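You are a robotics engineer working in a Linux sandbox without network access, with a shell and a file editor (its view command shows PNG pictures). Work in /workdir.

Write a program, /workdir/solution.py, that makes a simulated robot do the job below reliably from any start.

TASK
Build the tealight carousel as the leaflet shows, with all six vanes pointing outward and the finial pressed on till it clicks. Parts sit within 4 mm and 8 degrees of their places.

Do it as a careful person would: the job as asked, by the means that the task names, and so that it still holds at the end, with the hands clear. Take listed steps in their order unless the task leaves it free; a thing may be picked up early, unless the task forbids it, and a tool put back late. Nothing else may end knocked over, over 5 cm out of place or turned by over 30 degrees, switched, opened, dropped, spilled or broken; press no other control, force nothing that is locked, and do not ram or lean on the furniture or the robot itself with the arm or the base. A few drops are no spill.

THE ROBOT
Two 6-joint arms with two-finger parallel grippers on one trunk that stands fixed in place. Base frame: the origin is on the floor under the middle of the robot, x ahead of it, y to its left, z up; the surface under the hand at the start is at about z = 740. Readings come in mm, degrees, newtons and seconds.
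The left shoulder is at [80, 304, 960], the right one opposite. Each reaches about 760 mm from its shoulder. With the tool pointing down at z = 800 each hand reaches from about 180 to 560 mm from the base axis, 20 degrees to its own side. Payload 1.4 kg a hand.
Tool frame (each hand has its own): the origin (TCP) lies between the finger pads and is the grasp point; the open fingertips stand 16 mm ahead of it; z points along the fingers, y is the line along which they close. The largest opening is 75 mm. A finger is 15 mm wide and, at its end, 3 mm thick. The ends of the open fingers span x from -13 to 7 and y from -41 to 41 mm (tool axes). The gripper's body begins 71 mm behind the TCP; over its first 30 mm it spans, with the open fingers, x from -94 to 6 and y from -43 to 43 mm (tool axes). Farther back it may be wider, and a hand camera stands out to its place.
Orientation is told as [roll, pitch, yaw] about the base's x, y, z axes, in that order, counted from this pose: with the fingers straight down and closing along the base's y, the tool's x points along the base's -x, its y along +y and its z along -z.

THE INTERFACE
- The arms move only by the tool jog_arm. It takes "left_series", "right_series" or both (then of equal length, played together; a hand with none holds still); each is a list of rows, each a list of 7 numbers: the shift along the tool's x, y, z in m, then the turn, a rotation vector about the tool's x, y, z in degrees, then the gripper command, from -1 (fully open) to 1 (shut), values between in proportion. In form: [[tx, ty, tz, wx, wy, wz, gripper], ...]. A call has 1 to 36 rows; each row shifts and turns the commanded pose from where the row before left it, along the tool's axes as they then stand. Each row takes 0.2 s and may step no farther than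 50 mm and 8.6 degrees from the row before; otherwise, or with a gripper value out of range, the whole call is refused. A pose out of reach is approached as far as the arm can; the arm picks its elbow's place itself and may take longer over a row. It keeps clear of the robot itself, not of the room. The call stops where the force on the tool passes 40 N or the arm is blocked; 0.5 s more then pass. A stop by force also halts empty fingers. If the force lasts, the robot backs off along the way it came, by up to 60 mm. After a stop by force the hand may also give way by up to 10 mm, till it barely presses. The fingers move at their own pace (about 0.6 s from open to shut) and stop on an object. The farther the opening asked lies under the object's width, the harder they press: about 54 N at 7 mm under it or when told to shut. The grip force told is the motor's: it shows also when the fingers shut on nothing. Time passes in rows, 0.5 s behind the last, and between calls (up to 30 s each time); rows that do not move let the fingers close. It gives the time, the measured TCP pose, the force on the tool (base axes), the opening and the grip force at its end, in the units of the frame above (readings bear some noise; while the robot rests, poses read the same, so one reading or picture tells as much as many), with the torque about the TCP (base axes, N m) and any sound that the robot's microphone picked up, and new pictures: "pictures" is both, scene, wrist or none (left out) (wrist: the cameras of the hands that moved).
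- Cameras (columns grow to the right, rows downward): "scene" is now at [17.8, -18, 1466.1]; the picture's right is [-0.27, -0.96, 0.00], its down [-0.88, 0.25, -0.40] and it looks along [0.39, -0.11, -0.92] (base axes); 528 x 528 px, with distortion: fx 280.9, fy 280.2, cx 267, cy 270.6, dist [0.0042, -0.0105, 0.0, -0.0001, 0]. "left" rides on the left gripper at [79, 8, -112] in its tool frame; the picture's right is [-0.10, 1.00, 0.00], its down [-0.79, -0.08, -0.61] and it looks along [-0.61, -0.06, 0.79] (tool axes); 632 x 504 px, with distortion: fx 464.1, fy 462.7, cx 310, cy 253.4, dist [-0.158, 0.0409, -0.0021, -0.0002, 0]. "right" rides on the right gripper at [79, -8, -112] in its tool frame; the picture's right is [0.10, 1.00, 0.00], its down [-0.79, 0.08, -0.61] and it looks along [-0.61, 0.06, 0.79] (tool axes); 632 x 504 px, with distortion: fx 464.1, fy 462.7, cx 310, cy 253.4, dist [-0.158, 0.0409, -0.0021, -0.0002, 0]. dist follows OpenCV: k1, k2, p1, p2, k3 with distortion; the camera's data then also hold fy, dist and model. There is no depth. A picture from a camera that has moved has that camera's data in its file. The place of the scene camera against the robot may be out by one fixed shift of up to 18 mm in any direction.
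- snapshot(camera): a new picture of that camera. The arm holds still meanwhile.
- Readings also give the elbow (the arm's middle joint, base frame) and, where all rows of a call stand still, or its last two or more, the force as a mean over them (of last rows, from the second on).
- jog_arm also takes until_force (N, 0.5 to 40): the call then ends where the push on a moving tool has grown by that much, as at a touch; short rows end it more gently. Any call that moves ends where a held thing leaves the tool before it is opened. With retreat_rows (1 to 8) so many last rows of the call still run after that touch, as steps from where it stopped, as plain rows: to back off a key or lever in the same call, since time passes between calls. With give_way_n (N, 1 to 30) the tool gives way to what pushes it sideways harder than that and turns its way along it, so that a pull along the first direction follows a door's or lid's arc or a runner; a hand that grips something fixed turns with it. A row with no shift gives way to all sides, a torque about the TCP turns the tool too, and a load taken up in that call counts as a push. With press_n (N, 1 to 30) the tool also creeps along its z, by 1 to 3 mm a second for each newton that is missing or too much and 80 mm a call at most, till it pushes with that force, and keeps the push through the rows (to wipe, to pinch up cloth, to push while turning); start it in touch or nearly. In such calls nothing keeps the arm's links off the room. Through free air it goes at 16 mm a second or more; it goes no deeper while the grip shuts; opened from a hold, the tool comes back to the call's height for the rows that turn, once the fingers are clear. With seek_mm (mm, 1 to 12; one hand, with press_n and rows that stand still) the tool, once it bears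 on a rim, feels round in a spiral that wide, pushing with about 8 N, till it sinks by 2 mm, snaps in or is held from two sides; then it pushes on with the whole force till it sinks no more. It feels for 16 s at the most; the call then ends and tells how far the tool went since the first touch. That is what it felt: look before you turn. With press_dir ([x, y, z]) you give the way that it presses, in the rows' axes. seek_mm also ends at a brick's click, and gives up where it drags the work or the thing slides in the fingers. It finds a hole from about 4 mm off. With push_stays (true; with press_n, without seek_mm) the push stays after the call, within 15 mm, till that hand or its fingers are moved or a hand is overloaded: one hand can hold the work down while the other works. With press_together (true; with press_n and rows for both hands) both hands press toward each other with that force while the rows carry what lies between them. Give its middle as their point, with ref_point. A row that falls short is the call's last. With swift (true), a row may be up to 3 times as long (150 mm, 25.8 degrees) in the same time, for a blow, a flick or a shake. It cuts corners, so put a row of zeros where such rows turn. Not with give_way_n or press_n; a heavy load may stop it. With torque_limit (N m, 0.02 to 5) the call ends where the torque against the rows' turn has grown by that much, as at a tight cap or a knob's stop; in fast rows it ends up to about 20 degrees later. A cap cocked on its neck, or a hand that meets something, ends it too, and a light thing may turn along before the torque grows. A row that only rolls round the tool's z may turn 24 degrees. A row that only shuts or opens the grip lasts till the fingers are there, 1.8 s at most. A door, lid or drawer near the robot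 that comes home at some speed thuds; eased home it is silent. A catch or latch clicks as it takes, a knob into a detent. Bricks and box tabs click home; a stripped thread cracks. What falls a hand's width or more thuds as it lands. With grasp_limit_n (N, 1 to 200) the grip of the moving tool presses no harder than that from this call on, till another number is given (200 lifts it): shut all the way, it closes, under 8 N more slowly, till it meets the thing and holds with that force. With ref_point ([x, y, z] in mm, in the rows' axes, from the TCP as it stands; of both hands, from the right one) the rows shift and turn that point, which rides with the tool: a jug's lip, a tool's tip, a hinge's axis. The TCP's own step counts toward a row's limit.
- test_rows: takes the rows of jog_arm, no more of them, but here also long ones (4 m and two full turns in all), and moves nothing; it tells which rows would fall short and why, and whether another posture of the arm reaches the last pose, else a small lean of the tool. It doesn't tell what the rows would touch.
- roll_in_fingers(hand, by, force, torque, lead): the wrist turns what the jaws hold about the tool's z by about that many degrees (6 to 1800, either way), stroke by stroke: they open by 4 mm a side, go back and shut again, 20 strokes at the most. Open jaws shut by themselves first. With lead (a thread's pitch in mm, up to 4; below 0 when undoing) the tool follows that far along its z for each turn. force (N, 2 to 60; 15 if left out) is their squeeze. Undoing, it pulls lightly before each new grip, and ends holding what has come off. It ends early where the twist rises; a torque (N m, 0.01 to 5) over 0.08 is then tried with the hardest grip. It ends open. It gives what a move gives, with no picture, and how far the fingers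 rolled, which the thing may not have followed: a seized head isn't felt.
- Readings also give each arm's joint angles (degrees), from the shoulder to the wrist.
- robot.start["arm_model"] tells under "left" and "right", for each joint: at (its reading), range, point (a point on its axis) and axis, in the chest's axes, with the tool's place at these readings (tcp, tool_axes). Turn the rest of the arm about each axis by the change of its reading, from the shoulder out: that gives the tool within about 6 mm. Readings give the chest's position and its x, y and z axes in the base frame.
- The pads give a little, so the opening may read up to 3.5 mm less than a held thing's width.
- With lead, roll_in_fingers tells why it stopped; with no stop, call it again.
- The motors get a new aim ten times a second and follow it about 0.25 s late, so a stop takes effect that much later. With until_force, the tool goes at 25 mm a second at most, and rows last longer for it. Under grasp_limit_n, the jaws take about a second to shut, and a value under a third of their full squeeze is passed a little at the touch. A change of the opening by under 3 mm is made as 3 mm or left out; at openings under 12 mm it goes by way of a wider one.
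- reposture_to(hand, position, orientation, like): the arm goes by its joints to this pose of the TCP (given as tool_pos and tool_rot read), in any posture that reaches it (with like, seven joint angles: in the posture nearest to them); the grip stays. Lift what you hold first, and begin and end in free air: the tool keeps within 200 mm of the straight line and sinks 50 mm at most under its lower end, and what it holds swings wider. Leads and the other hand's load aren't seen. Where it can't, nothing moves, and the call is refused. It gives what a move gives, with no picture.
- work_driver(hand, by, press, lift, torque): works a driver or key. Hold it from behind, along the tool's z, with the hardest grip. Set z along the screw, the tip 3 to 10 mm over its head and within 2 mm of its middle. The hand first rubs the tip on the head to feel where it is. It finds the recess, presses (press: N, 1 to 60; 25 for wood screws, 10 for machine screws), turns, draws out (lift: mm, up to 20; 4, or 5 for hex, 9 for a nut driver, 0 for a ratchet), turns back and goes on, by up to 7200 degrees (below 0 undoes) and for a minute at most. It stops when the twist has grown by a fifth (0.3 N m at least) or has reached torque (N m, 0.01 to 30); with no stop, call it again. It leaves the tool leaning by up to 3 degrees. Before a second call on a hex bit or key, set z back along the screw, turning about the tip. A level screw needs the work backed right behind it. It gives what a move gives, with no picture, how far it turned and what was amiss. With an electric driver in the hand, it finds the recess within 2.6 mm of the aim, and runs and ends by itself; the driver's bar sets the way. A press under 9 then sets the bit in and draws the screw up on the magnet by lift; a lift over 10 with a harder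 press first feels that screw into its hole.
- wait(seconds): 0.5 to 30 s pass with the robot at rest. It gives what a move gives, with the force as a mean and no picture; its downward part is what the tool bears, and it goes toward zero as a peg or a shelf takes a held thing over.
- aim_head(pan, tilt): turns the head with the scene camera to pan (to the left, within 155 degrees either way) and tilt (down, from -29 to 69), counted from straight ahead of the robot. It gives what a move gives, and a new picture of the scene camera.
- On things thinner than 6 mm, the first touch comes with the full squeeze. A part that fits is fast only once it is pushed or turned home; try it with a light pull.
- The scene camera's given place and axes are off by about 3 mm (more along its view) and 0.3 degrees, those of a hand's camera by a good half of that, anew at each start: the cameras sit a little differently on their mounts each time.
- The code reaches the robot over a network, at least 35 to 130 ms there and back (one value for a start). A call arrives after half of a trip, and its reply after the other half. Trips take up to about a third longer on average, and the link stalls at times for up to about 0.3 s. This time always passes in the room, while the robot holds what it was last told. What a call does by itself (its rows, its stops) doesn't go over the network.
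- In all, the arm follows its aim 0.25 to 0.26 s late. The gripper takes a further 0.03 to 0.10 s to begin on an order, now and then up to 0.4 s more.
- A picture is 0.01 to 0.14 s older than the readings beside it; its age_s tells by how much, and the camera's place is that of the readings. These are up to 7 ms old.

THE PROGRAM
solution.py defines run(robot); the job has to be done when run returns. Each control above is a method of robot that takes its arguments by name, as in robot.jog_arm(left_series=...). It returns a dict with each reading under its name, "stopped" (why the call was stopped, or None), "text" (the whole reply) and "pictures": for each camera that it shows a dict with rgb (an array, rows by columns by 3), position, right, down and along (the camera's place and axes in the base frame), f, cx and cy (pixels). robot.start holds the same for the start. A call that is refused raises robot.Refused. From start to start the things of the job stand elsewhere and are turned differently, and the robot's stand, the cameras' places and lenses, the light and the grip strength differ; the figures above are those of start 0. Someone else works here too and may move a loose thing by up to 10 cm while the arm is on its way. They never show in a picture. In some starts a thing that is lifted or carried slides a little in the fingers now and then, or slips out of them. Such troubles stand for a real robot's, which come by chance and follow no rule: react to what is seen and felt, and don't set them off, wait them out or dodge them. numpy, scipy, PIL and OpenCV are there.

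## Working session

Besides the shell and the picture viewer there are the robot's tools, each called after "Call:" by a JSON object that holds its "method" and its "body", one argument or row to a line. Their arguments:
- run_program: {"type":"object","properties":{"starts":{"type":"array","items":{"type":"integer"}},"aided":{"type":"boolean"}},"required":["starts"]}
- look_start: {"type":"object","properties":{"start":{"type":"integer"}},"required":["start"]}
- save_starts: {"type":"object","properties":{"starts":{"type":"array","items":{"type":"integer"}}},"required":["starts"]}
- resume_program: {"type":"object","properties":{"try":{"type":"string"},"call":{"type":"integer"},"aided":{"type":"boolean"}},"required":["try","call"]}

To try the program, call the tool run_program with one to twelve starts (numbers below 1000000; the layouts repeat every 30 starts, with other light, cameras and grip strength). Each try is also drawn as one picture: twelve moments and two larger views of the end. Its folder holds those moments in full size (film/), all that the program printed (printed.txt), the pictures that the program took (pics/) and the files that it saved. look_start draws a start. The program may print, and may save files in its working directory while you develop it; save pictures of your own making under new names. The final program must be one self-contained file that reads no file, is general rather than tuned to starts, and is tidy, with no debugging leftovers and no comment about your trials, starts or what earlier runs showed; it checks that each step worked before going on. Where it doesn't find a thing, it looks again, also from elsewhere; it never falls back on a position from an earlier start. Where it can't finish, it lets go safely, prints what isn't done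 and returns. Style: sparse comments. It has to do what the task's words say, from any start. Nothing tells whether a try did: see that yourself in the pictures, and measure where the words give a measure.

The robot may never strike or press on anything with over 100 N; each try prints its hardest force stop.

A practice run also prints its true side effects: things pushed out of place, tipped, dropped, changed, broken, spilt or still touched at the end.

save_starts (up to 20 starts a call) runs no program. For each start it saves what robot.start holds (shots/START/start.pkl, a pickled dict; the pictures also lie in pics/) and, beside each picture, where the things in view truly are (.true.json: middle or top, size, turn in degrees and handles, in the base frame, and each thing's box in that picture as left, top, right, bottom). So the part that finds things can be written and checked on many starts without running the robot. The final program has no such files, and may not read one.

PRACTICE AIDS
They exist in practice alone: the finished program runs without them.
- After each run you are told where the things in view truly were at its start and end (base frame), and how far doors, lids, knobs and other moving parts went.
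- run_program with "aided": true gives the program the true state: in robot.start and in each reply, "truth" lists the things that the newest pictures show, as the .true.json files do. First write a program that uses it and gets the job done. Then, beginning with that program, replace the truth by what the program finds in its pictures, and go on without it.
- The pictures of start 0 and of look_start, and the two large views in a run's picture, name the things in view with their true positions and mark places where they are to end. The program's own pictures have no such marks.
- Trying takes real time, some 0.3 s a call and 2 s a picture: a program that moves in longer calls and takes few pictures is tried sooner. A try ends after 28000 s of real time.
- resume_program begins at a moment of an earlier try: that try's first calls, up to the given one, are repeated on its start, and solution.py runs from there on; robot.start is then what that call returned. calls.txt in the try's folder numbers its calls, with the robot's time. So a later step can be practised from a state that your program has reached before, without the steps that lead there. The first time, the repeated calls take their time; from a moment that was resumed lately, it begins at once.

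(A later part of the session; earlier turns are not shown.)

Call:
{"method": "run_program", "body": {
  "starts": [0,1,2,3,23,110,65,57],
  "aided": true
}}

```text
start 0: the program ran to its end; ended at 2806 s after 969 calls; force stops 0; side effects: none; picture: runs/045_start0/film.png
truly, at the start (base frame, mm): carousel base middle [479.0, -201.0, 763.0], turned -87.0 degrees; tree turntable middle [482.0, 130.0, 871.0], turned -87.0 degrees; tealight middle [330.0, -43.0, 757.0], turned -87.0 degrees; tealight middle [327.0, 28.0, 757.0], turned -87.0 degrees; tealight middle [402.0, -40.0, 757.0], turned -87.0 degrees; tealight middle [398.0, 32.0, 757.0], turned -87.0 degrees; turned post middle [328.0, 102.0, 836.0], turned -87.0 degrees; turned post middle [325.0, 161.0, 836.0], turned -87.0 degrees; top beam middle [617.0, -454.0, 765.0], turned -87.0 degrees; spoked hub middle [519.0, -4.0, 767.0], turned -77.0 degrees; fan vane middle [375.0, -387.0, 769.0], turned 3.0 degrees; fan vane middle [379.0, -467.0, 769.0], turned 3.0 degrees; fan vane middle [383.0, -546.0, 769.0], turned 3.0 degrees; fan vane middle [499.0, -380.0, 769.0], turned 3.0 degrees; fan vane middle [504.0, -460.0, 769.0], turned 3.0 degrees; fan vane middle [508.0, -540.0, 769.0], turned 3.0 degrees
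truly, at the end (base frame, mm): carousel base middle [480.0, -201.0, 763.0], turned -87.0 degrees; tree turntable middle [479.0, -201.0, 876.0], turned -89.0 degrees; tealight middle [548.0, -255.0, 779.0], turned -118.0 degrees; tealight middle [411.0, -149.0, 779.0], turned -83.0 degrees; tealight middle [418.0, -260.0, 779.0], turned -114.0 degrees; tealight middle [543.0, -142.0, 779.0], turned -104.0 degrees; turned post middle [484.0, -281.0, 841.0], turned -140.0 degrees; turned post middle [476.0, -121.0, 841.0], turned -123.0 degrees; top beam middle [480.0, -201.0, 917.0], turned -87.0 degrees; spoked hub middle [479.0, -201.0, 967.0], turned -27.0 degrees; fan vane middle [415.0, -168.0, 967.0], turned 153.0 degrees; fan vane middle [483.0, -274.0, 967.0], turned -87.0 degrees; fan vane middle [540.0, -162.0, 967.0], turned 33.0 degrees; fan vane middle [476.0, -129.0, 967.0], turned 93.0 degrees; fan vane middle [419.0, -241.0, 967.0], turned -147.0 degrees; fan vane middle [544.0, -235.0, 967.0], turned -27.0 degrees
TROUBLE 343 the beam doesn't go in
TROUBLE 445 the beam doesn't go in
TROUBLE 915 the finial doesn't go in
VERIFY 967 [ 1.38 -0.08  0.  ] -0.3000236042607014 -1.6780639996956097 [] [] beam [ 480. -201.] -87.0 hub [ 479. -201.] -27.0 turn [ 479. -201.] -89.0
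undone [] 969 t 2806 real 3831 cpu 953

start 1: the program ran to its end; ended at 1966 s after 763 calls; force stops 0; side effects: none; picture: runs/045_start1/film.png
truly, at the start (base frame, mm): carousel base middle [466.0, -201.0, 763.0], turned -91.0 degrees; tree turntable middle [491.0, 128.0, 871.0], turned -91.0 degrees; tealight middle [329.0, -34.0, 757.0], turned -91.0 degrees; tealight middle [330.0, 38.0, 757.0], turned -91.0 degrees; tealight middle [401.0, -35.0, 757.0], turned -91.0 degrees; tealight middle [402.0, 37.0, 757.0], turned -91.0 degrees; turned post middle [336.0, 111.0, 836.0], turned -91.0 degrees; turned post middle [337.0, 171.0, 836.0], turned -91.0 degrees; top beam middle [586.0, -463.0, 765.0], turned -91.0 degrees; spoked hub middle [519.0, -7.0, 767.0], turned -81.0 degrees; fan vane middle [349.0, -379.0, 769.0], turned -1.0 degrees; fan vane middle [348.0, -459.0, 769.0], turned -1.0 degrees; fan vane middle [346.0, -539.0, 769.0], turned -1.0 degrees; fan vane middle [474.0, -381.0, 769.0], turned -1.0 degrees; fan vane middle [473.0, -461.0, 769.0], turned -1.0 degrees; fan vane middle [471.0, -541.0, 769.0], turned -1.0 degrees
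truly, at the end (base frame, mm): carousel base middle [464.0, -201.0, 763.0], turned -91.0 degrees; tree turntable middle [464.0, -201.0, 876.0], turned -92.0 degrees; tealight middle [398.0, -144.0, 779.0], turned -93.0 degrees; tealight middle [397.0, -256.0, 779.0], turned -94.0 degrees; tealight middle [531.0, -146.0, 779.0], turned -117.0 degrees; tealight middle [529.0, -258.0, 779.0], turned -125.0 degrees; turned post middle [463.0, -281.0, 841.0], turned -150.0 degrees; turned post middle [465.0, -121.0, 841.0], turned -132.0 degrees; top beam middle [465.0, -201.0, 917.0], turned -91.0 degrees; spoked hub middle [464.0, -201.0, 967.0], turned -31.0 degrees; fan vane middle [462.0, -274.0, 967.0], turned -91.0 degrees; fan vane middle [526.0, -239.0, 967.0], turned -31.0 degrees; fan vane middle [527.0, -167.0, 967.0], turned 29.0 degrees; fan vane middle [466.0, -129.0, 967.0], turned 89.0 degrees; fan vane middle [402.0, -164.0, 967.0], turned 149.0 degrees; fan vane middle [400.0, -236.0, 967.0], turned -151.0 degrees
TROUBLE 356 the beam doesn't go in
VERIFY 760 [0.39 0.8  0.  ] 0.2491589972227075 -0.9572613443197611 [] [] beam [ 465. -201.] -91.0 hub [ 464. -201.] -31.0 turn [ 464. -201.] -92.0
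undone [] 763 t 1966 real 2655 cpu 450

start 2: the program ran to its end; ended at 1783 s after 647 calls; force stops 0; side effects: none; picture: runs/045_start2/film.png
truly, at the start (base frame, mm): carousel base middle [460.0, -205.0, 763.0], turned -90.0 degrees; tree turntable middle [480.0, 125.0, 871.0], turned -90.0 degrees; tealight middle [320.0, -40.0, 757.0], turned -90.0 degrees; tealight middle [320.0, 32.0, 757.0], turned -90.0 degrees; tealight middle [392.0, -40.0, 757.0], turned -90.0 degrees; tealight middle [392.0, 32.0, 757.0], turned -90.0 degrees; turned post middle [325.0, 105.0, 836.0], turned -90.0 degrees; turned post middle [325.0, 165.0, 836.0], turned -90.0 degrees; top beam middle [585.0, -465.0, 765.0], turned -90.0 degrees; spoked hub middle [510.0, -10.0, 767.0], turned -80.0 degrees; fan vane middle [347.0, -385.0, 769.0], turned 0.0 degrees; fan vane middle [347.0, -465.0, 769.0], turned 0.0 degrees; fan vane middle [347.0, -545.0, 769.0], turned 0.0 degrees; fan vane middle [472.0, -385.0, 769.0], turned 0.0 degrees; fan vane middle [472.0, -465.0, 769.0], turned 0.0 degrees; fan vane middle [472.0, -545.0, 769.0], turned 0.0 degrees
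truly, at the end (base frame, mm): carousel base middle [461.0, -205.0, 763.0], turned -90.0 degrees; tree turntable middle [460.0, -205.0, 876.0], turned -92.0 degrees; tealight middle [395.0, -261.0, 779.0], turned -130.0 degrees; tealight middle [394.0, -150.0, 779.0], turned -69.0 degrees; tealight middle [528.0, -260.0, 779.0], turned -121.0 degrees; tealight middle [526.0, -150.0, 779.0], turned -120.0 degrees; turned post middle [461.0, -285.0, 841.0], turned -156.0 degrees; turned post middle [466.0, -123.0, 841.0], turned -135.0 degrees; top beam middle [460.0, -205.0, 924.0], turned -89.0 degrees; spoked hub middle [461.0, -205.0, 967.0], turned -30.0 degrees; fan vane middle [460.0, -278.0, 967.0], turned -90.0 degrees; fan vane middle [523.0, -242.0, 967.0], turned -30.0 degrees; fan vane middle [524.0, -170.0, 967.0], turned 30.0 degrees; fan vane middle [461.0, -133.0, 967.0], turned 90.0 degrees; fan vane middle [398.0, -168.0, 967.0], turned 150.0 degrees; fan vane middle [398.0, -241.0, 967.0], turned -150.0 degrees
VERIFY 645 [ 1.47  2.06 -0.  ] 0.5874279270753391 -1.801819259670026 ['beam'] ['post', 'post', 'beam'] beam [ 460. -205.] -89.0 hub [ 461. -205.] -30.0 turn [ 460. -205.] -92.0
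undone ['beam: 0 of 1 in place', 'post: 0 of 2 in place'] 647 t 1783 real 2508 cpu 521

start 3: the program ran to its end; ended at 2465 s after 770 calls; force stops 0; side effects: none; picture: runs/045_start3/film.png
truly, at the start (base frame, mm): carousel base middle [460.0, -205.0, 763.0], turned -90.0 degrees; tree turntable middle [480.0, 125.0, 871.0], turned -90.0 degrees; tealight middle [320.0, -40.0, 757.0], turned -90.0 degrees; tealight middle [320.0, 32.0, 757.0], turned -90.0 degrees; tealight middle [392.0, -40.0, 757.0], turned -90.0 degrees; tealight middle [392.0, 32.0, 757.0], turned -90.0 degrees; turned post middle [325.0, 105.0, 836.0], turned -90.0 degrees; turned post middle [325.0, 165.0, 836.0], turned -90.0 degrees; top beam middle [585.0, -465.0, 765.0], turned -90.0 degrees; spoked hub middle [510.0, -10.0, 767.0], turned -80.0 degrees; fan vane middle [347.0, -385.0, 769.0], turned 0.0 degrees; fan vane middle [347.0, -465.0, 769.0], turned 0.0 degrees; fan vane middle [347.0, -545.0, 769.0], turned 0.0 degrees; fan vane middle [472.0, -385.0, 769.0], turned 0.0 degrees; fan vane middle [472.0, -465.0, 769.0], turned 0.0 degrees; fan vane middle [472.0, -545.0, 769.0], turned 0.0 degrees
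truly, at the end (base frame, mm): carousel base middle [461.0, -205.0, 763.0], turned -90.0 degrees; tree turntable middle [461.0, -204.0, 876.0], turned -91.0 degrees; tealight middle [528.0, -148.0, 779.0], turned -108.0 degrees; tealight middle [395.0, -149.0, 779.0], turned -118.0 degrees; tealight middle [527.0, -261.0, 779.0], turned -126.0 degrees; tealight middle [395.0, -261.0, 779.0], turned -118.0 degrees; turned post middle [462.0, -285.0, 841.0], turned -146.0 degrees; turned post middle [462.0, -125.0, 841.0], turned -128.0 degrees; top beam middle [462.0, -205.0, 917.0], turned -90.0 degrees; spoked hub middle [461.0, -204.0, 967.0], turned -29.0 degrees; fan vane middle [462.0, -277.0, 967.0], turned -89.0 degrees; fan vane middle [524.0, -240.0, 967.0], turned -29.0 degrees; fan vane middle [523.0, -167.0, 967.0], turned 31.0 degrees; fan vane middle [460.0, -132.0, 967.0], turned 91.0 degrees; fan vane middle [398.0, -169.0, 967.0], turned 151.0 degrees; fan vane middle [399.0, -241.0, 967.0], turned -149.0 degrees
TROUBLE 121 the tealight is not where it was
AGAIN 547 ['vane'] 1 -260.8608585049237
TROUBLE 695 the finial doesn't go in
VERIFY 768 [ 1.69 -0.29  0.  ] -0.6307122504447875 -1.1470869913720492 [] [] beam [ 462. -205.] -90.0 hub [ 461. -204.] -29.0 turn [ 461. -204.] -91.0
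undone [] 770 t 2465 real 3529 cpu 924

start 23: the program ran to its end; ended at 1792 s after 689 calls; force stops 0; side effects: none; picture: runs/045_start23/film.png
truly, at the start (base frame, mm): carousel base middle [469.0, -198.0, 763.0], turned -90.0 degrees; tree turntable middle [488.0, 132.0, 871.0], turned -90.0 degrees; tealight middle [329.0, -34.0, 757.0], turned -90.0 degrees; tealight middle [328.0, 38.0, 757.0], turned -90.0 degrees; tealight middle [401.0, -34.0, 757.0], turned -90.0 degrees; tealight middle [400.0, 38.0, 757.0], turned -90.0 degrees; turned post middle [333.0, 111.0, 836.0], turned -90.0 degrees; turned post middle [333.0, 171.0, 836.0], turned -90.0 degrees; top beam middle [595.0, -458.0, 765.0], turned -90.0 degrees; spoked hub middle [518.0, -3.0, 767.0], turned -80.0 degrees; fan vane middle [357.0, -379.0, 769.0], turned 0.0 degrees; fan vane middle [357.0, -459.0, 769.0], turned 0.0 degrees; fan vane middle [357.0, -539.0, 769.0], turned 0.0 degrees; fan vane middle [482.0, -378.0, 769.0], turned 0.0 degrees; fan vane middle [482.0, -458.0, 769.0], turned 0.0 degrees; fan vane middle [482.0, -538.0, 769.0], turned 0.0 degrees
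truly, at the end (base frame, mm): carousel base middle [469.0, -198.0, 763.0], turned -90.0 degrees; tree turntable middle [469.0, -198.0, 876.0], turned -90.0 degrees; tealight middle [536.0, -254.0, 779.0], turned -141.0 degrees; tealight middle [403.0, -255.0, 779.0], turned -101.0 degrees; tealight middle [536.0, -141.0, 779.0], turned -118.0 degrees; tealight middle [402.0, -143.0, 779.0], turned -100.0 degrees; turned post middle [470.0, -278.0, 841.0], turned -143.0 degrees; turned post middle [469.0, -118.0, 841.0], turned -135.0 degrees; top beam middle [470.0, -199.0, 917.0], turned -90.0 degrees; spoked hub middle [469.0, -198.0, 967.0], turned -30.0 degrees; fan vane middle [470.0, -271.0, 967.0], turned -90.0 degrees; fan vane middle [532.0, -234.0, 967.0], turned -30.0 degrees; fan vane middle [532.0, -162.0, 967.0], turned 30.0 degrees; fan vane middle [469.0, -126.0, 967.0], turned 90.0 degrees; fan vane middle [406.0, -163.0, 967.0], turned 150.0 degrees; fan vane middle [407.0, -235.0, 967.0], turned -150.0 degrees
TROUBLE 53 the hand doesn't get to the tealight
VERIFY 686 [ 1.5  -0.35  0.  ] 0.07708956115575916 -0.7294007255109705 [] [] beam [ 470. -199.] -90.0 hub [ 469. -198.] -30.0 turn [ 469. -198.] -90.0
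undone [] 689 t 1792 real 2398 cpu 466

start 110: the program ran to its end; ended at 1780 s after 716 calls; force stops 0; side effects: none; picture: runs/045_start110/film.png
truly, at the start (base frame, mm): carousel base middle [412.0, -176.0, 763.0], turned -90.0 degrees; tree turntable middle [431.0, 154.0, 871.0], turned -90.0 degrees; tealight middle [271.0, -12.0, 757.0], turned -90.0 degrees; tealight middle [271.0, 60.0, 757.0], turned -90.0 degrees; tealight middle [343.0, -11.0, 757.0], turned -90.0 degrees; tealight middle [343.0, 61.0, 757.0], turned -90.0 degrees; turned post middle [276.0, 133.0, 836.0], turned -90.0 degrees; turned post middle [276.0, 193.0, 836.0], turned -90.0 degrees; top beam middle [537.0, -436.0, 765.0], turned -90.0 degrees; spoked hub middle [461.0, 19.0, 767.0], turned -80.0 degrees; fan vane middle [298.0, -357.0, 769.0], turned 0.0 degrees; fan vane middle [299.0, -437.0, 769.0], turned 0.0 degrees; fan vane middle [299.0, -517.0, 769.0], turned 0.0 degrees; fan vane middle [423.0, -356.0, 769.0], turned 0.0 degrees; fan vane middle [424.0, -436.0, 769.0], turned 0.0 degrees; fan vane middle [424.0, -516.0, 769.0], turned 0.0 degrees
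truly, at the end (base frame, mm): carousel base middle [412.0, -176.0, 763.0], turned -90.0 degrees; tree turntable middle [412.0, -176.0, 876.0], turned -89.0 degrees; tealight middle [346.0, -233.0, 779.0], turned -141.0 degrees; tealight middle [346.0, -121.0, 779.0], turned -101.0 degrees; tealight middle [477.0, -121.0, 779.0], turned -107.0 degrees; tealight middle [478.0, -233.0, 779.0], turned -129.0 degrees; turned post middle [412.0, -256.0, 841.0], turned -140.0 degrees; turned post middle [412.0, -96.0, 841.0], turned -131.0 degrees; top beam middle [412.0, -176.0, 917.0], turned -90.0 degrees; spoked hub middle [412.0, -176.0, 967.0], turned -30.0 degrees; fan vane middle [412.0, -248.0, 967.0], turned -90.0 degrees; fan vane middle [475.0, -212.0, 967.0], turned -30.0 degrees; fan vane middle [475.0, -140.0, 967.0], turned 30.0 degrees; fan vane middle [412.0, -103.0, 967.0], turned 90.0 degrees; fan vane middle [349.0, -140.0, 967.0], turned 150.0 degrees; fan vane middle [350.0, -212.0, 967.0], turned -150.0 degrees
TROUBLE 111 the tealight is not where it was
VERIFY 715 [ 0.26 -0.56 -0.  ] -0.06696358901763233 0.558357536694416 [] [] beam [ 412. -176.] -90.0 hub [ 412. -176.] -30.0 turn [ 412. -176.] -89.0
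undone [] 716 t 1780 real 2261 cpu 447

start 65: the program ran to its end; ended at 1708 s after 661 calls; force stops 0; side effects: none; picture: runs/045_start65/film.png
truly, at the start (base frame, mm): carousel base middle [463.0, -201.0, 763.0], turned -90.0 degrees; tree turntable middle [485.0, 129.0, 871.0], turned -90.0 degrees; tealight middle [324.0, -36.0, 757.0], turned -90.0 degrees; tealight middle [324.0, 36.0, 757.0], turned -90.0 degrees; tealight middle [396.0, -36.0, 757.0], turned -90.0 degrees; tealight middle [396.0, 36.0, 757.0], turned -90.0 degrees; turned post middle [330.0, 109.0, 836.0], turned -90.0 degrees; turned post middle [330.0, 169.0, 836.0], turned -90.0 degrees; top beam middle [587.0, -462.0, 765.0], turned -90.0 degrees; spoked hub middle [514.0, -7.0, 767.0], turned -80.0 degrees; fan vane middle [349.0, -381.0, 769.0], turned 0.0 degrees; fan vane middle [348.0, -461.0, 769.0], turned 0.0 degrees; fan vane middle [348.0, -541.0, 769.0], turned 0.0 degrees; fan vane middle [474.0, -381.0, 769.0], turned 0.0 degrees; fan vane middle [473.0, -461.0, 769.0], turned 0.0 degrees; fan vane middle [473.0, -541.0, 769.0], turned 0.0 degrees
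truly, at the end (base frame, mm): carousel base middle [463.0, -201.0, 763.0], turned -90.0 degrees; tree turntable middle [463.0, -202.0, 876.0], turned -90.0 degrees; tealight middle [528.0, -258.0, 779.0], turned -129.0 degrees; tealight middle [397.0, -256.0, 779.0], turned -104.0 degrees; tealight middle [529.0, -146.0, 779.0], turned -116.0 degrees; tealight middle [399.0, -145.0, 779.0], turned -94.0 degrees; turned post middle [463.0, -282.0, 841.0], turned -153.0 degrees; turned post middle [464.0, -121.0, 841.0], turned -129.0 degrees; top beam middle [464.0, -201.0, 917.0], turned -90.0 degrees; spoked hub middle [463.0, -202.0, 967.0], turned -30.0 degrees; fan vane middle [463.0, -274.0, 967.0], turned -90.0 degrees; fan vane middle [526.0, -238.0, 967.0], turned -30.0 degrees; fan vane middle [526.0, -166.0, 967.0], turned 30.0 degrees; fan vane middle [464.0, -129.0, 967.0], turned 90.0 degrees; fan vane middle [401.0, -165.0, 967.0], turned 150.0 degrees; fan vane middle [400.0, -238.0, 967.0], turned -150.0 degrees
VERIFY 659 [0.68 0.97 0.  ] -0.00693249150734232 0.46813266791974684 [] [] beam [ 464. -201.] -90.0 hub [ 463. -202.] -30.0 turn [ 463. -202.] -90.0
undone [] 661 t 1708 real 2112 cpu 331

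start 57: the program ran to its end; ended at 2071 s after 703 calls; force stops 0; side effects: none; picture: runs/045_start57/film.png
truly, at the start (base frame, mm): carousel base middle [460.0, -205.0, 763.0], turned -90.0 degrees; tree turntable middle [480.0, 125.0, 871.0], turned -90.0 degrees; tealight middle [320.0, -40.0, 757.0], turned -90.0 degrees; tealight middle [320.0, 32.0, 757.0], turned -90.0 degrees; tealight middle [392.0, -40.0, 757.0], turned -90.0 degrees; tealight middle [392.0, 32.0, 757.0], turned -90.0 degrees; turned post middle [325.0, 105.0, 836.0], turned -90.0 degrees; turned post middle [325.0, 165.0, 836.0], turned -90.0 degrees; top beam middle [585.0, -465.0, 765.0], turned -90.0 degrees; spoked hub middle [510.0, -10.0, 767.0], turned -80.0 degrees; fan vane middle [347.0, -385.0, 769.0], turned 0.0 degrees; fan vane middle [347.0, -465.0, 769.0], turned 0.0 degrees; fan vane middle [347.0, -545.0, 769.0], turned 0.0 degrees; fan vane middle [472.0, -385.0, 769.0], turned 0.0 degrees; fan vane middle [472.0, -465.0, 769.0], turned 0.0 degrees; fan vane middle [472.0, -545.0, 769.0], turned 0.0 degrees
truly, at the end (base frame, mm): carousel base middle [460.0, -205.0, 763.0], turned -90.0 degrees; tree turntable middle [460.0, -205.0, 876.0], turned -103.0 degrees; tealight middle [525.0, -150.0, 779.0], turned -125.0 degrees; tealight middle [394.0, -149.0, 779.0], turned -86.0 degrees; tealight middle [526.0, -262.0, 779.0], turned -128.0 degrees; tealight middle [394.0, -262.0, 779.0], turned -116.0 degrees; turned post middle [460.0, -285.0, 841.0], turned -164.0 degrees; turned post middle [460.0, -125.0, 841.0], turned -135.0 degrees; top beam middle [459.0, -205.0, 917.0], turned -90.0 degrees; spoked hub middle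 [460.0, -205.0, 967.0], turned -46.0 degrees; fan vane middle [440.0, -275.0, 967.0], turned -106.0 degrees; fan vane middle [511.0, -257.0, 967.0], turned -46.0 degrees; fan vane middle [531.0, -188.0, 967.0], turned 14.0 degrees; fan vane middle [480.0, -135.0, 967.0], turned 74.0 degrees; fan vane middle [410.0, -153.0, 967.0], turned 134.0 degrees; fan vane middle [390.0, -223.0, 967.0], turned -166.0 degrees
TROUBLE 46 the right hand has lost its bearings
TROUBLE 618 the right arm was stopped: stopped in row 5 (right hand): the arm was blocked (hand on something outside); the commanded pose is now the measured one
TROUBLE 642 the right arm was stopped: stopped in row 5 (right hand): the arm was blocked (hand on something outside); the commanded pose is now the measured one
TROUBLE 672 the finial doesn't click
TROUBLE 690 the left arm was stopped: out of reach
TROUBLE 695 the finial is not where it was
TROUBLE 696 the left arm was stopped: out of reach
TROUBLE 697 the left arm was stopped: out of reach
TROUBLE 698 the left arm was stopped: out of reach
TROUBLE 699 the left arm was stopped: out of reach
FAILED finial the left arm was stopped: out of reach
undone ['finial: 0 of 1 in place'] 703 t 2071 real 2833 cpu 686
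```

```bash
cd /workdir; grep -B8 -A3 SHOVED runs/045_start0/out.txt | cut -c1-200; awk '/^STEP beam/{on=1} /^STEP vanes/{on=0} on' runs/045_start2/out.txt | cut -c1-200 | sed -n 1,75p
```

```text
    survey right 37.0 ['vane'] [] 
  look 18 r 1747/1838 d=2.1mm,0.4° 0.7s
      found vane [ 473. -465.] [  0.89 123.     0.87   0.85   1.  ]
    survey right 12.0 [] ['vane'] 
  look 20 r 1128/1203 d=1.0mm,0.3° 0.4s
    survey right -13.0 [] [] 
  look 24 r 1256/1328 d=3.8mm,0.4° 0.5s
  look 26 r 964/1064 d=1.2mm,0.1° 0.3s
SHOVED {'name': 'carousel base', 'centre': [480.0, -201.0, 763.0], 'size': [200.0, 190.0, 28.0], 'yaw': -87.0, 'tilt': 0, 'foot_top_z': [749.0, 777.0]}
STEP tealight 31 cpu 34
 GRASP tealight right 15.0 39.65 [31 t=102]
  look 34 r 813/912 d=2.8mm,0.5° 0.5s
STEP beam 249 cpu 99
 GRASP beam right 22.27 -91.38 [249 t=596]
  look 252 r 409/448 d=4.7mm,1.1° 0.5s
  look 254 r 392/427 d=0.2mm,0.2° 0.2s
      reach [ 1.74  1.64 -2.85]
      reach [ 0.24  0.17 -2.93]
      reach [ 0.43 -0.24 -2.9 ]
      reach [ 0.54  0.07 -2.72]
  look 259 r 340/360 d=0.3mm,0.1° 0.2s
    opening 27.3 [0.28 0.15 2.74] 
  look 262 r 185/207 d=0.7mm,0.1° held 0.90/195 [-0.   0.1 -0.   0.2  0.   0.6] 0.2s
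  look 266 r 757/947 d=2.8mm,0.7° l 1297/1550 d=4.0mm,1.1° held 0.76/276 [ 0.1 -0.1  0.2 -0.3 -0.2  0.1] tealight7:0.54/59 1.4s
    hover off [  1.55   0.26 109.59] tilt [-0.02 -0.19] yaw 0.9 2 
      reach [-1.89 -0.12  1.44]
      reach [-0.54  0.17 -0.92]
  look 270 r 843/1016 d=0.5mm,0.1° l 1279/1549 d=0.1mm,0.1° held 0.87/312 [ 0.1 -0.1  0.  -0.5 -0.1 -0. ] tealight7:0.52/58 0.8s
    poised 84.0 off [-0.66  0.07 90.58] tilt [-0.52  0.28] yaw -0.1 [ 0.4  -0.51 84.  ] 
    tap [ 1.16  0.26 -4.62] [-0.4  0.5 -0.7] 
  look 273 r 815/1004 d=0.3mm,0.1° l 1262/1520 d=0.1mm,0.0° held 0.87/313 [-0.  -0.  -0.  -0.2  0.1  0. ] 0.9s
    seen 84.0 off [ 1.74 -0.32 79.29] tilt [-0.11  0.17] yaw -0.1 [ 0.4  -0.51 84.  ] 
    sink [-0.31 -0.9  71.36] [ 0.  -0.8 -0.5] 
    sink [-0.43 -0.81 65.46] [ 1.1 -0.3  0.5] 
    sink [-1.02 -0.3  58.97] [-0.3  0.  -2. ] 
    sink [-1.02 -0.1  58.97] [-2.5  0.  -1.8] 
  look 279 r 851/1040 d=0.6mm,0.1° l 1279/1513 d=0.2mm,0.0° held 0.86/332 [ 0.  -0.1 -0.  -0.3  0.   0. ] tealight7:0.59/58 1.0s
      reach [-0.15  0.09  1.34]
      reach [ 0.34 -0.72 -0.56]
  look 283 r 835/1033 d=0.1mm,0.1° l 1249/1488 d=0.1mm,0.0° held 0.88/329 [ 0.  -0.  -0.1 -0.2  0.1  0. ] tealight7:0.59/54 1.1s
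    poised 38.5 off [ 0.67 -1.05 44.86] tilt [-0.31 -0.15] yaw 0.1 [ 0.29 -0.42 38.5 ] 
    tap [-4.62 -1.78 -0.76] [2.9 1.  1.4] 
  look 286 r 880/1085 d=0.4mm,0.2° l 1281/1522 d=0.1mm,0.0° held 0.87/341 [ 0.  -0.  -0.  -0.1  0.   0. ] 1.1s
    seen 38.5 off [-4.57 -1.78 37.98] tilt [0.83 0.46] yaw -0.2 [ 0.29 -0.42 38.5 ] 
      reach [-0.48 -0.92 -0.54]
  look 289 r 867/1065 d=0.7mm,0.2° l 1261/1502 d=0.1mm,0.0° held 0.88/337 [ 0.1  0.   0.1 -0.  -0.1 -0. ] tealight7:0.60/57 1.1s
    poised 38.5 off [ 0.15 -1.29 44.45] tilt [-0.02 -0.02] yaw 0.0 [ 0.29 -0.42 38.5 ] 
    tap [-0.54  0.91 -3.89] [ 0.6  1.2 -0.4] 
  look 292 r 839/1042 d=0.5mm,0.0° l 1241/1475 d=0.2mm,0.0° held 0.83/337 [ 0.  -0.   0.1 -0.  -0.  -0. ] tealight7:0.54/57 1.1s
    seen 38.5 off [ 0.01 -0.05 34.62] tilt [ 0.07 -0.14] yaw 0.1 [ 0.29 -0.42 38.5 ] 
    sink [-1.43  1.68 27.35] [ 0.2  1.9 -0.2] 
  look 295 r 832/1051 d=0.5mm,0.1° l 1229/1463 d=0.2mm,0.0° held 0.86/341 [ 0. -0. -0. -0.  0.  0.] tealight7:0.49/55 1.2s
      reach [-0.06  1.    3.72]
      reach [-12.49  -4.45 -16.6 ]
  look 299 r 907/1152 d=1.7mm,0.2° l 1272/1535 d=0.4mm,0.1° held 0.88/334 [ 0.   0.  -0.1  0.1 -0.   0. ] 3.2s
    poised 14.0 off [-13.2   -1.51  37.85] tilt [3.71 1.54] yaw -0.2 [-0.47  1.4  14.  ] 
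    tap [ 0.3   0.03 -0.3 ] [ 2.8 -1.1 -0.2] 
  look 302 r 874/1086 d=0.8mm,0.1° l 1180/1423 d=0.1mm,0.0° held 0.91/323 [-0.   0.  -0.2 -0.   0.1 -0. ] tealight7:0.53/60 3.3s
    seen 14.0 off [-0.03  2.36 12.84] tilt [ 0.07 -0.06] yaw 0.2 [-0.47  1.4  14.  ] 
      reach [-12.12  -2.88 -16.96]
      reach [2.97 3.08 5.94]
      reach [3.5  0.76 6.93]
  look 307 r 822/1036 d=0.8mm,0.2° l 1201/1431 d=0.1mm,0.1° held 0.81/325 [ 0.2  0.   0.4  0.2 -0.8 -0.1] tealight7:0.58/59 1.0s
    poised 14.0 off [ 2.82  1.95 12.99] tilt [-0.85  0.01] yaw 0.3 [-0.47  1.4  14.  ] 
    tap [ 0.11  0.71 -1.89] [1.  0.6 0.3] 
  look 310 r 855/1070 d=0.5mm,0.1° l 1205/1440 d=0.2mm,0.1° held 0.77/324 [ 0.1  0.   0.2  0.1 -0.5 -0. ] tealight7:0.59/61 1.1s
    seen 14.0 off [-0.68  1.27 12.35] tilt [0.42 0.55] yaw 0.2 [-0.47  1.4  14.  ] 
    sink [-0.5  -0.47  6.46] [0.7 0.4 1.5] 
    sink [-2.18 -1.63  3.88] [0.9 0.6 1.6] 
    sink [-2.18 -1.5   3.82] [ 1.9 -0.9  2.4] 
  look 315 r 913/1124 d=0.4mm,0.1° l 1217/1437 d=0.1mm,0.0° held 0.82/287 [ 0.8  0.2  0.3  1.5 -4.3 -0.3] 3.2s
    sunk off [-1.71 -1.39  6.32] tilt [2.47 4.73] yaw 1.6 
    sink [-2.58 -2.29  4.52] [-1.  -0.8  2.1] 
    sink [-2.87 -2.03  4.41] [-1.8 -1.5  2.7] 
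  look 319 r 938/1129 d=0.3mm,0.1° l 1174/1400 d=0.1mm,0.0° held 0.72/307 [ 0.3  0.2 -0.   0.7 -2.7 -0.2] 3.3s
    sunk off [-2.65 -2.41  5.57] tilt [2.49 3.66] yaw 0.8 
    sink [-3.55 -2.6   4.31] [-2.5 -0.6  2.5] 
    sink [-3.91 -1.46  4.24] [-0.2  0.2  3.6] 
  look 323 r 918/1107 d=0.6mm,0.2° l 1196/1423 d=0.1mm,0.0° held 0.86/304 [ 0.7  0.3 -0.1  2.3 -3.2 -0.7] 3.5s
    sunk off [-3.4  -1.46  6.48] tilt [4.51 4.21] yaw 1.1 
  look 327 r 1023/1282 d=1.9mm,0.4° l 1192/1546 d=0.2mm,0.1° post3:0.57/117 beam10:0.60/379 3.6s
 END off [-0.84 -2.68 -0.06] tilt [ 2.92 -0.19] yaw -0.3 (np.float64(0.5963060686015831), np.int64(379)) beam [ 458. -204.] -88.0 hub [510. -10.] -80.0 turn [ 459. -204.] -90.0 [327 t=771]
STEP hub 327 cpu 137
 GRASP hub right 25.0 20.23 [327 t=771]
  look 331 r 1034/1081 d=5.5mm,0.2° 0.4s
  look 333 r 1041/1084 d=1.5mm,0.3° 0.2s
      reach [ 1.3  -1.29 -0.41]
```

```bash
cd /workdir; awk '/^STEP finial/{on=1} on' runs/045_start57/out.txt | cut -c1-230 | head -120
```

```text
STEP finial 552 cpu 297
 GRASP finial right 45.0 30.91 [552 t=1383]
  look 556 r 174/175 d=3.2mm,0.4° 0.2s
  look 558 r 127/131 d=0.8mm,0.2° 0.1s
      reach [-1.27 -2.41 -2.38]
      reach [-0.05  0.52  1.05]
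  look 561 r 83/89 d=0.5mm,0.1° 0.1s
    opening 19.1 [-0.59 -0.47 -1.21] 
  look 564 r 0/0 d=0.0mm,0.0° held 0.92/51 [ 0.3  0.1  0.2  0.1 -0.  -0.1] 0.1s
  look 568 r 689/808 d=6.8mm,0.6° l 1677/1921 d=1.6mm,0.3° held 0.74/69 [-0.  0. -0.  0.  0.  0.] 18.8s
    hover off [-2.12  3.22 51.38] tilt [-0.39  1.36] yaw -100.3 2 
      reach [ 1.08 -0.27  3.32]
      reach [-0.31 -0.05 -0.31]
  look 572 r 1268/1483 d=0.6mm,0.4° l 1663/1904 d=0.3mm,0.1° held 0.74/69 [-0.  0. -0.  0.  0.  0.] 20.6s
    poised 10.9 off [-0.18 -0.49 16.93] tilt [ 0.1  -0.14] yaw -100.4 [ 0.   0.  10.9] 
    tap [ 1.23 -2.67 -0.02] [ 1.3  0.6 -0.1] 
  look 575 r 1313/1502 d=0.4mm,0.1° l 1646/1894 d=0.1mm,0.1° held 0.75/64 [-0.   0.  -0.   0.2  0.1 -0.2] 5.4s
    seen 10.9 off [-0.03  0.03 10.89] tilt [-0.86  1.72] yaw -99.9 [ 0.   0.  10.9] 
      reach [-0.1  -0.6   1.05]
  look 578 r 1276/1454 d=0.7mm,0.1° l 1660/1892 d=0.1mm,0.1° held 0.76/68 [-0.  0. -0.  0.  0.  0.] 20.3s
    poised 10.9 off [ 1.84 -2.91 15.36] tilt [ 0.03 -0.58] yaw -99.6 [ 0.   0.  10.9] 
    tap [-0.55 -1.08 -0.3 ] [1.1 0.5 0.9] 
  look 581 r 1331/1554 d=0.5mm,0.1° l 1669/1903 d=0.2mm,0.1° held 0.76/67 [-0.  0. -0.  0.  0.  0.] 18.7s
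    seen 10.9 off [-0.26 -0.85 11.05] tilt [-0.05  0.33] yaw -100.2 [ 0.   0.  10.9] 
      reach [-0.42  0.94 -2.3 ]
      reach [-0.6  -0.46 -0.71]
  look 585 r 1248/1452 d=0.2mm,0.1° l 1689/1911 d=0.1mm,0.1° held 0.76/67 [-0.  0. -0.  0.  0.  0.] 18.8s
    poised 10.9 off [-0.02 -0.79 17.36] tilt [-0.01  0.14] yaw -100.0 [ 0.   0.  10.9] 
    tap [ 0.89 -3.83 -0.19] [ 1.1 -0.4  0.5] 
  look 588 r 1328/1510 d=0.4mm,0.1° l 1645/1905 d=0.1mm,0.0° held 0.78/65 [ 0.  -0.1 -0.  -0.2 -0.1  0.2] 2.0s
    seen 10.9 off [-0.11  0.22 10.88] tilt [-0.31  2.02] yaw -100.1 [ 0.   0.  10.9] 
      reach [-0.3  -0.39  0.25]
  look 591 r 1247/1413 d=1.1mm,0.2° l 1674/1905 d=0.1mm,0.0° held 0.75/68 [-0.  0. -0.  0.  0.  0.] 19.7s
    poised 10.9 off [ 0.66 -5.01 16.23] tilt [ 0.11 -1.06] yaw -100.0 [ 0.   0.  10.9] 
    tap [-0.45 -2.1  -0.36] [ 0.   0.6 -0.4] 
  look 594 r 1329/1540 d=1.1mm,0.2° l 1658/1907 d=0.2mm,0.0° held 0.75/65 [-0.   0.1 -0.   0.2  0.5 -0.2] 5.4s
    seen 10.9 off [ 0.66  1.35 10.84] tilt [-0.57  1.57] yaw -100.0 [ 0.   0.  10.9] 
      reach [0.38 1.08 0.38]
  look 597 r 1281/1447 d=0.7mm,0.1° l 1661/1893 d=0.1mm,0.0° held 0.76/66 [-0. -0. -0.  0.  0.  0.] 21.3s
    poised 10.9 off [-1.26 -2.41 16.41] tilt [ 0.36 -0.58] yaw -100.0 [ 0.   0.  10.9] 
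    tap [ 1.42 -4.23 -0.26] [ 1.  -1.  -0.4] 
  look 600 r 1280/1524 d=0.6mm,0.1° l 1655/1929 d=0.1mm,0.1° held 0.72/68 [-0. -0. -0.  0.  0.  0.] 20.8s
    seen 10.9 off [-0.39  0.13 10.87] tilt [-0.63  2.23] yaw -100.2 [ 0.   0.  10.9] 
      reach [-0.31  1.09  0.14]
  look 603 r 1242/1420 d=0.6mm,0.1° l 1685/1933 d=0.1mm,0.1° held 0.82/77 [-4.7 -0.1 -5.1  0.   0.   0. ] 20.1s
    poised 10.9 off [-0.34 -5.95  9.34] tilt [ 0.4 -1.2] yaw -100.0 [ 0.   0.  10.9] 
    tap [ 0.23 -0.13 -3.04] [3.1 0.1 2.1] 
  look 606 r 1282/1502 d=0.5mm,0.1° l 1663/1904 d=0.1mm,0.0° held 0.77/65 [-0. -0. -0.  0.  0.  0.] 20.0s
    seen 10.9 off [ 0.56 -0.52  8.23] tilt [ 0.   -0.32] yaw -100.2 [ 0.   0.  10.9] 
    sink [ 0.16 -1.69  3.82] [2.2 0.2 1. ] 
    sink [ 1.04 -1.57  3.64] [2.1 0.4 2.2] 
  look 610 r 1349/1537 d=0.3mm,0.1° l 1646/1878 d=0.1mm,0.0° held 0.71/72 [-0. -0. -0.  0.  0.  0.] 20.4s
    sunk off [ 1.13 -1.42  3.84] tilt [-0.36  0.95] yaw -100.1 
      press 8 [2.5 1.  8.1] [-0.09  0.08 -0.08  0.4   0.03 -0.02]
      press 12 [ 3.3 -0.1 11. ] [-0.1   0.17 -0.05  0.49 -0.06 -0.04]
      press 16 [-0.7 -0.4 14.1] [-0.05  0.16  0.04  0.71 -0.07 -0.09]
      press 20 [ 1.6  0.2 17.8] [-0.    0.31  0.38  0.71 -0.04 -0.02]
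      press 24 [ 0.3 -0.4 17.2] [ 0.03  1.34  1.88  2.91  0.01 -0.02]
      press 28 [ 1.1 -0.2 18.1] [ 0.04  1.87  2.21  2.85 -0.03 -0.05]
      press 32 [ 0.1  0.4 20.3] [-0.01  2.01  2.16  2.96 -0.05 -0.1 ]
  STOPPED 618 stopped in row 5 (right hand): the arm was blocked (hand on something outside); the commanded pose is now the measured one
  text 618 stops so far: 1 | stopped in row 5 (right hand): the arm was blocked (hand on something outside); the commanded pose is now the measured one
 TROUBLE the right arm was stopped: stopped in row 5 (right hand): the arm was blocked (hand on something outside); the commanded pose is now the measured one [618 t=1747]
  text 619 stops so far: 1
  text 620 stops so far: 1
  text 621 stops so far: 1
  text 622 stops so far: 1
  text 623 stops so far: 1
  look 625 r 1035/1165 d=1.2mm,0.2° l 1837/2077 d=0.8mm,0.2° held 0.09/87 [ -0.  -0.  -0.   0. -12.  -0.] finial8:0.09/87 19.4s
    hover off [-2.28  5.92 29.53] tilt [  5.76 -12.65] yaw -94.9 2 
  text 626 stops so far: 1
      reach [-4.78  0.46  1.11]
  text 627 stops so far: 1
      reach [-0.26 -0.55  0.67]
  look 629 r 967/1167 d=2.1mm,0.3° l 1858/2092 d=0.1mm,0.1° held 0.03/93 [-0. -0. -0.  0.  0.  0.] finial8:0.03/93 20.3s
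    poised 10.9 off [-0.31  0.81 18.16] tilt [ 0.44 -0.31] yaw -100.0 [ 0.   0.  10.9] 
  text 630 stops so far: 1
    tap [ 0.08 -0.59 -2.26] [1.8 0.6 0.8] 
  look 632 r 1074/1237 d=0.6mm,0.1° l 1818/2071 d=0.1mm,0.0° held 0.03/29 [-17.5  -0.2 -11.6   0.    0.    0. ] finial8:0.03/29 19.1s
    seen 10.9 off [ -0.04  -0.27 -12.23] tilt [-0.18  0.27] yaw -100.0 [ 0.   0.  10.9] 
  text 633 stops so far: 1
    sink [-0.39  1.03 -4.73] [1.2 0.8 0.4] 
  look 635 r 991/1152 d=0.6mm,0.0° l 1826/2079 d=0.3mm,0.1° held 0.55/65 [-14.2  -0.5  -9.8   0.8  -2.1  -1.9] finial8:0.55/65 19.6s
    sunk off [  1.37   3.16 -22.54] tilt [-1.2  -2.67] yaw -100.3 
  text 636 stops so far: 1
      press 8 [ 1.1 -0.2  1.3] [-0.    0.85  1.75  6.   -0.09 -0.05]
  text 637 stops so far: 1
      press 12 [-1.3 -1.3  4.5] [ 0.1   0.97  1.95  6.27 -0.09 -0.05]
  text 638 stops so far: 1
      press 16 [ 0.4 -0.1  7.6] [-0.09  1.02  2.04  6.24 -0.18 -0.04]
  text 639 stops so far: 1
      press 20 [-0.8  0.  10.9] [ 0.06  1.22  2.21  5.76 -0.12 -0.08]
  text 640 stops so far: 1
      press 24 [-0.7 -0.3 15.6] [-0.03  1.6   2.3   5.3  -0.21 -0.08]
  text 641 stops so far: 1
      press 28 [ 0.  -0.9 17.6] [ 0.11  2.16  2.56  5.47 -0.15 -0.12]
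  STOPPED 642 stopped in row 5 (right hand): the arm was blocked (hand on something outside); the commanded pose is now the measured one
  text 642 stops so far: 2 | stopped in row 5 (right hand): the arm was blocked (hand on something outside); the commanded pose is now the measured one
 TROUBLE the right arm was stopped: stopped in row 5 (right hand): the arm was blocked (hand on something outside); the commanded pose is now the measured one [642 t=1870]
  text 643 stops so far: 2
  text 644 stops so far: 2
  text 645 stops so far: 2
  text 646 stops so far: 2
  text 647 stops so far: 2
  text 648 stops so far: 2
  text 649 stops so far: 2
  look 651 r 63/82 d=1.5mm,0.3° l 1754/2018 d=0.6mm,0.2° held 0.04/80 [-17.6  -0.8 -11.4   0.    0.    0. ] finial8:0.04/80 12.5s
    hover off [-0.46  2.22 14.1 ] tilt [ 0.   -1.09] yaw -93.1 2 
  text 652 stops so far: 2
      reach [-0.79 -2.24 -0.4 ]
  text 653 stops so far: 2
      reach [-0.05  0.27  0.75]
  look 655 r 52/62 d=3.5mm,0.6° l 1670/1958 d=0.2mm,0.1° held 0.70/37 [-29.7  -0.9 -18.6   0.8  -1.3  -1.5] 11.9s
    poised 10.9 off [  6.18   3.88 -20.9 ] tilt [-1.56 -1.64] yaw -99.9 [ 0.   0.  10.9] 
  text 656 stops so far: 2
    tap [ 0.38  0.77 -4.  ] [ 1.  -0.1  2.6] 
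  look 658 r 0/0 d=0.0mm,0.0° l 1702/1960 d=0.2mm,0.1° held 0.35/23 [-12.   -1.   -7.1   0.    0.    0. ] 10.0s
    seen 10.9 off [ 0.17  0.36 -7.25] tilt [ 0.04 -0.21] yaw -100.1 [ 0.   0.  10.9] 
  text 659 stops so far: 2
    sink [ 0.14 -0.31 -3.  ] [-1.5  0.1 -1.3] 
```

```bash
cd /workdir; for d in runs/043_* runs/045_* runs/030_*; do echo -n "$d $(grep 'GRASP finial' $d/out.txt | head -1 | cut -c14-28): "; grep "seen 10.9" $d/out.txt | sed 's/.*off \[//; s/\].*//' | head -12 | awk '{printf "(%.1f,%.1f,%.1f) ",$1,$2,$3}'; echo; done; cat my/zoom.py
```

```text
runs/043_start110 : 
runs/043_start23 : 
runs/043_start28  left 30.0 -19.: (-1.0,1.1,6.8) 
runs/043_start57  right 45.0 30.: (-0.9,0.0,5.7) 
runs/043_start65  right 45.0 31.: (-1.4,0.1,7.2) 
runs/043_start69  left 40.0 -18.: (-1.0,0.2,7.6) 
runs/043_start72  left 30.0 -19.: (0.2,0.3,11.0) (0.7,-0.6,11.0) (-0.8,-0.5,10.9) (0.9,0.6,10.9) (-0.7,0.2,11.6) (0.5,0.1,11.6) (-0.0,-0.3,11.3) (-0.9,-0.2,11.1) (2.1,0.1,11.0) (-0.3,1.0,7.5) 
runs/043_start73  left 40.0 -19.: (-0.2,-0.0,7.3) 
runs/043_start79  left 45.0 -9.9: (0.2,-1.5,10.8) (-0.6,-0.7,10.8) (0.5,0.4,13.9) (1.7,-1.3,10.8) (0.1,-1.3,10.8) (1.2,-1.9,10.8) (0.4,0.9,10.8) (0.5,-1.7,10.8) (1.4,-1.0,10.8) (-1.0,-0.6,10.7) (1.5,-1.0,10.9) (0.4,0.5,10.9) 
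runs/043_start83  right 45.0 31.: (-0.0,0.7,7.0) 
runs/043_start88  left 30.0 -19.: (0.0,0.9,7.8) 
runs/043_start94  left 25.0 -19.: (-0.3,-0.0,10.7) (-0.1,0.6,10.7) (-0.3,-0.3,10.7) (0.6,0.3,10.7) (-1.0,0.3,10.7) (-0.1,0.2,10.7) (-0.6,-0.4,10.7) (-1.0,-0.1,10.7) (0.1,0.3,10.7) (-1.1,1.5,5.9) 
runs/045_start0  right 45.0 39.: (-0.2,0.5,10.7) (-0.2,0.0,10.7) (0.5,-0.4,10.7) (0.8,0.5,10.7) (-1.0,0.2,10.7) (0.7,-0.2,10.7) (-0.6,1.0,10.7) (-1.2,-1.1,10.7) (1.5,0.4,10.7) (-1.1,0.3,10.6) (0.9,-0.8,10.8) (0.1,0.7,10.7) 
runs/045_start1  right 45.0 30.: (-0.1,0.5,4.9) 
runs/045_start110  right 40.0 40.: (-1.8,2.9,6.4) 
runs/045_start2  right 45.0 40.: (-0.7,0.6,8.2) 
runs/045_start23  right 45.0 31.: (-0.3,1.6,8.2) 
runs/045_start3  right 45.0 29.: (0.3,0.1,10.7) (-0.2,0.1,10.9) (-0.1,-0.7,10.9) (0.5,1.1,10.8) (-0.7,-0.5,10.8) (0.3,-1.7,11.0) (-0.1,1.1,10.8) (-0.3,-1.2,10.8) (0.5,0.7,10.7) (-1.8,1.3,10.7) (0.7,-0.6,10.8) (-0.4,2.2,9.5) 
runs/045_start57  right 45.0 30.: (-0.0,0.0,10.9) (-0.3,-0.8,11.1) (-0.1,0.2,10.9) (0.7,1.4,10.8) (-0.4,0.1,10.9) (0.6,-0.5,8.2) (-0.0,-0.3,-12.2) (0.2,0.4,-7.2) 
runs/045_start65  right 45.0 31.: (0.0,0.2,6.0) 
runs/030_start11  right 45.0 27.: (-0.4,1.4,5.3) 
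runs/030_start15  right 45.0 36.: (0.5,-0.4,10.5) (-0.1,0.5,7.1) 
runs/030_start16  right 45.0 31.: (0.3,-0.6,10.4) (-0.2,1.1,7.3) 
runs/030_start17  right 45.0 32.: (-0.7,1.3,4.0) 
runs/030_start18  right 45.0 26.: (-0.7,-0.1,10.8) (0.6,0.2,10.8) (0.9,-0.4,10.8) (0.6,0.7,10.8) (-1.0,0.4,10.8) (0.5,-0.7,10.8) (-0.5,2.5,6.9) 
runs/030_start21  right 45.0 40.: (0.0,0.2,6.8) 
runs/030_start23 : 
runs/030_start25  right 45.0 37.: (0.8,-2.5,10.9) (0.0,-0.1,6.6) 
runs/030_start26  right 45.0 29.: (0.1,-0.6,11.0) (-0.7,0.7,10.8) (-2.2,-1.1,10.9) (-0.0,1.6,10.8) (-1.6,0.8,10.7) (0.7,-0.7,10.9) (-0.0,1.5,10.7) (-1.1,-0.8,10.8) (0.1,-0.2,10.8) (-1.2,-0.3,10.8) (0.8,0.3,10.8) (0.0,0.6,10.6) 
runs/030_start28 : 
runs/030_start29  right 45.0 29.: (-0.6,0.4,7.3) 
runs/030_start8  right 45.0 30.: (0.0,-0.0,10.8) (0.9,1.7,10.7) (0.6,-1.2,10.7) (-0.5,0.5,6.1) 
exec(open('/workdir/my/dev.py').read()); harness()
run=sys.argv[1]; ims=[]; half=int(sys.argv[2])
for n in sys.argv[3:]:
    job,k=load_look(run,int(n)); fit=job.bench.look(**k); part=[a.held for a in job.arms if a.held][0]
    for v in fit.views:
        c=around(fit,v,apply(fit.poses[part],(0,0,0)),half)
        ims+=[overlay(fit,v,200/half,c,flip=True,gain=1.5)]
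cv2.imwrite(W+'my/a.png',tile(ims,min(4,len(ims))))
```

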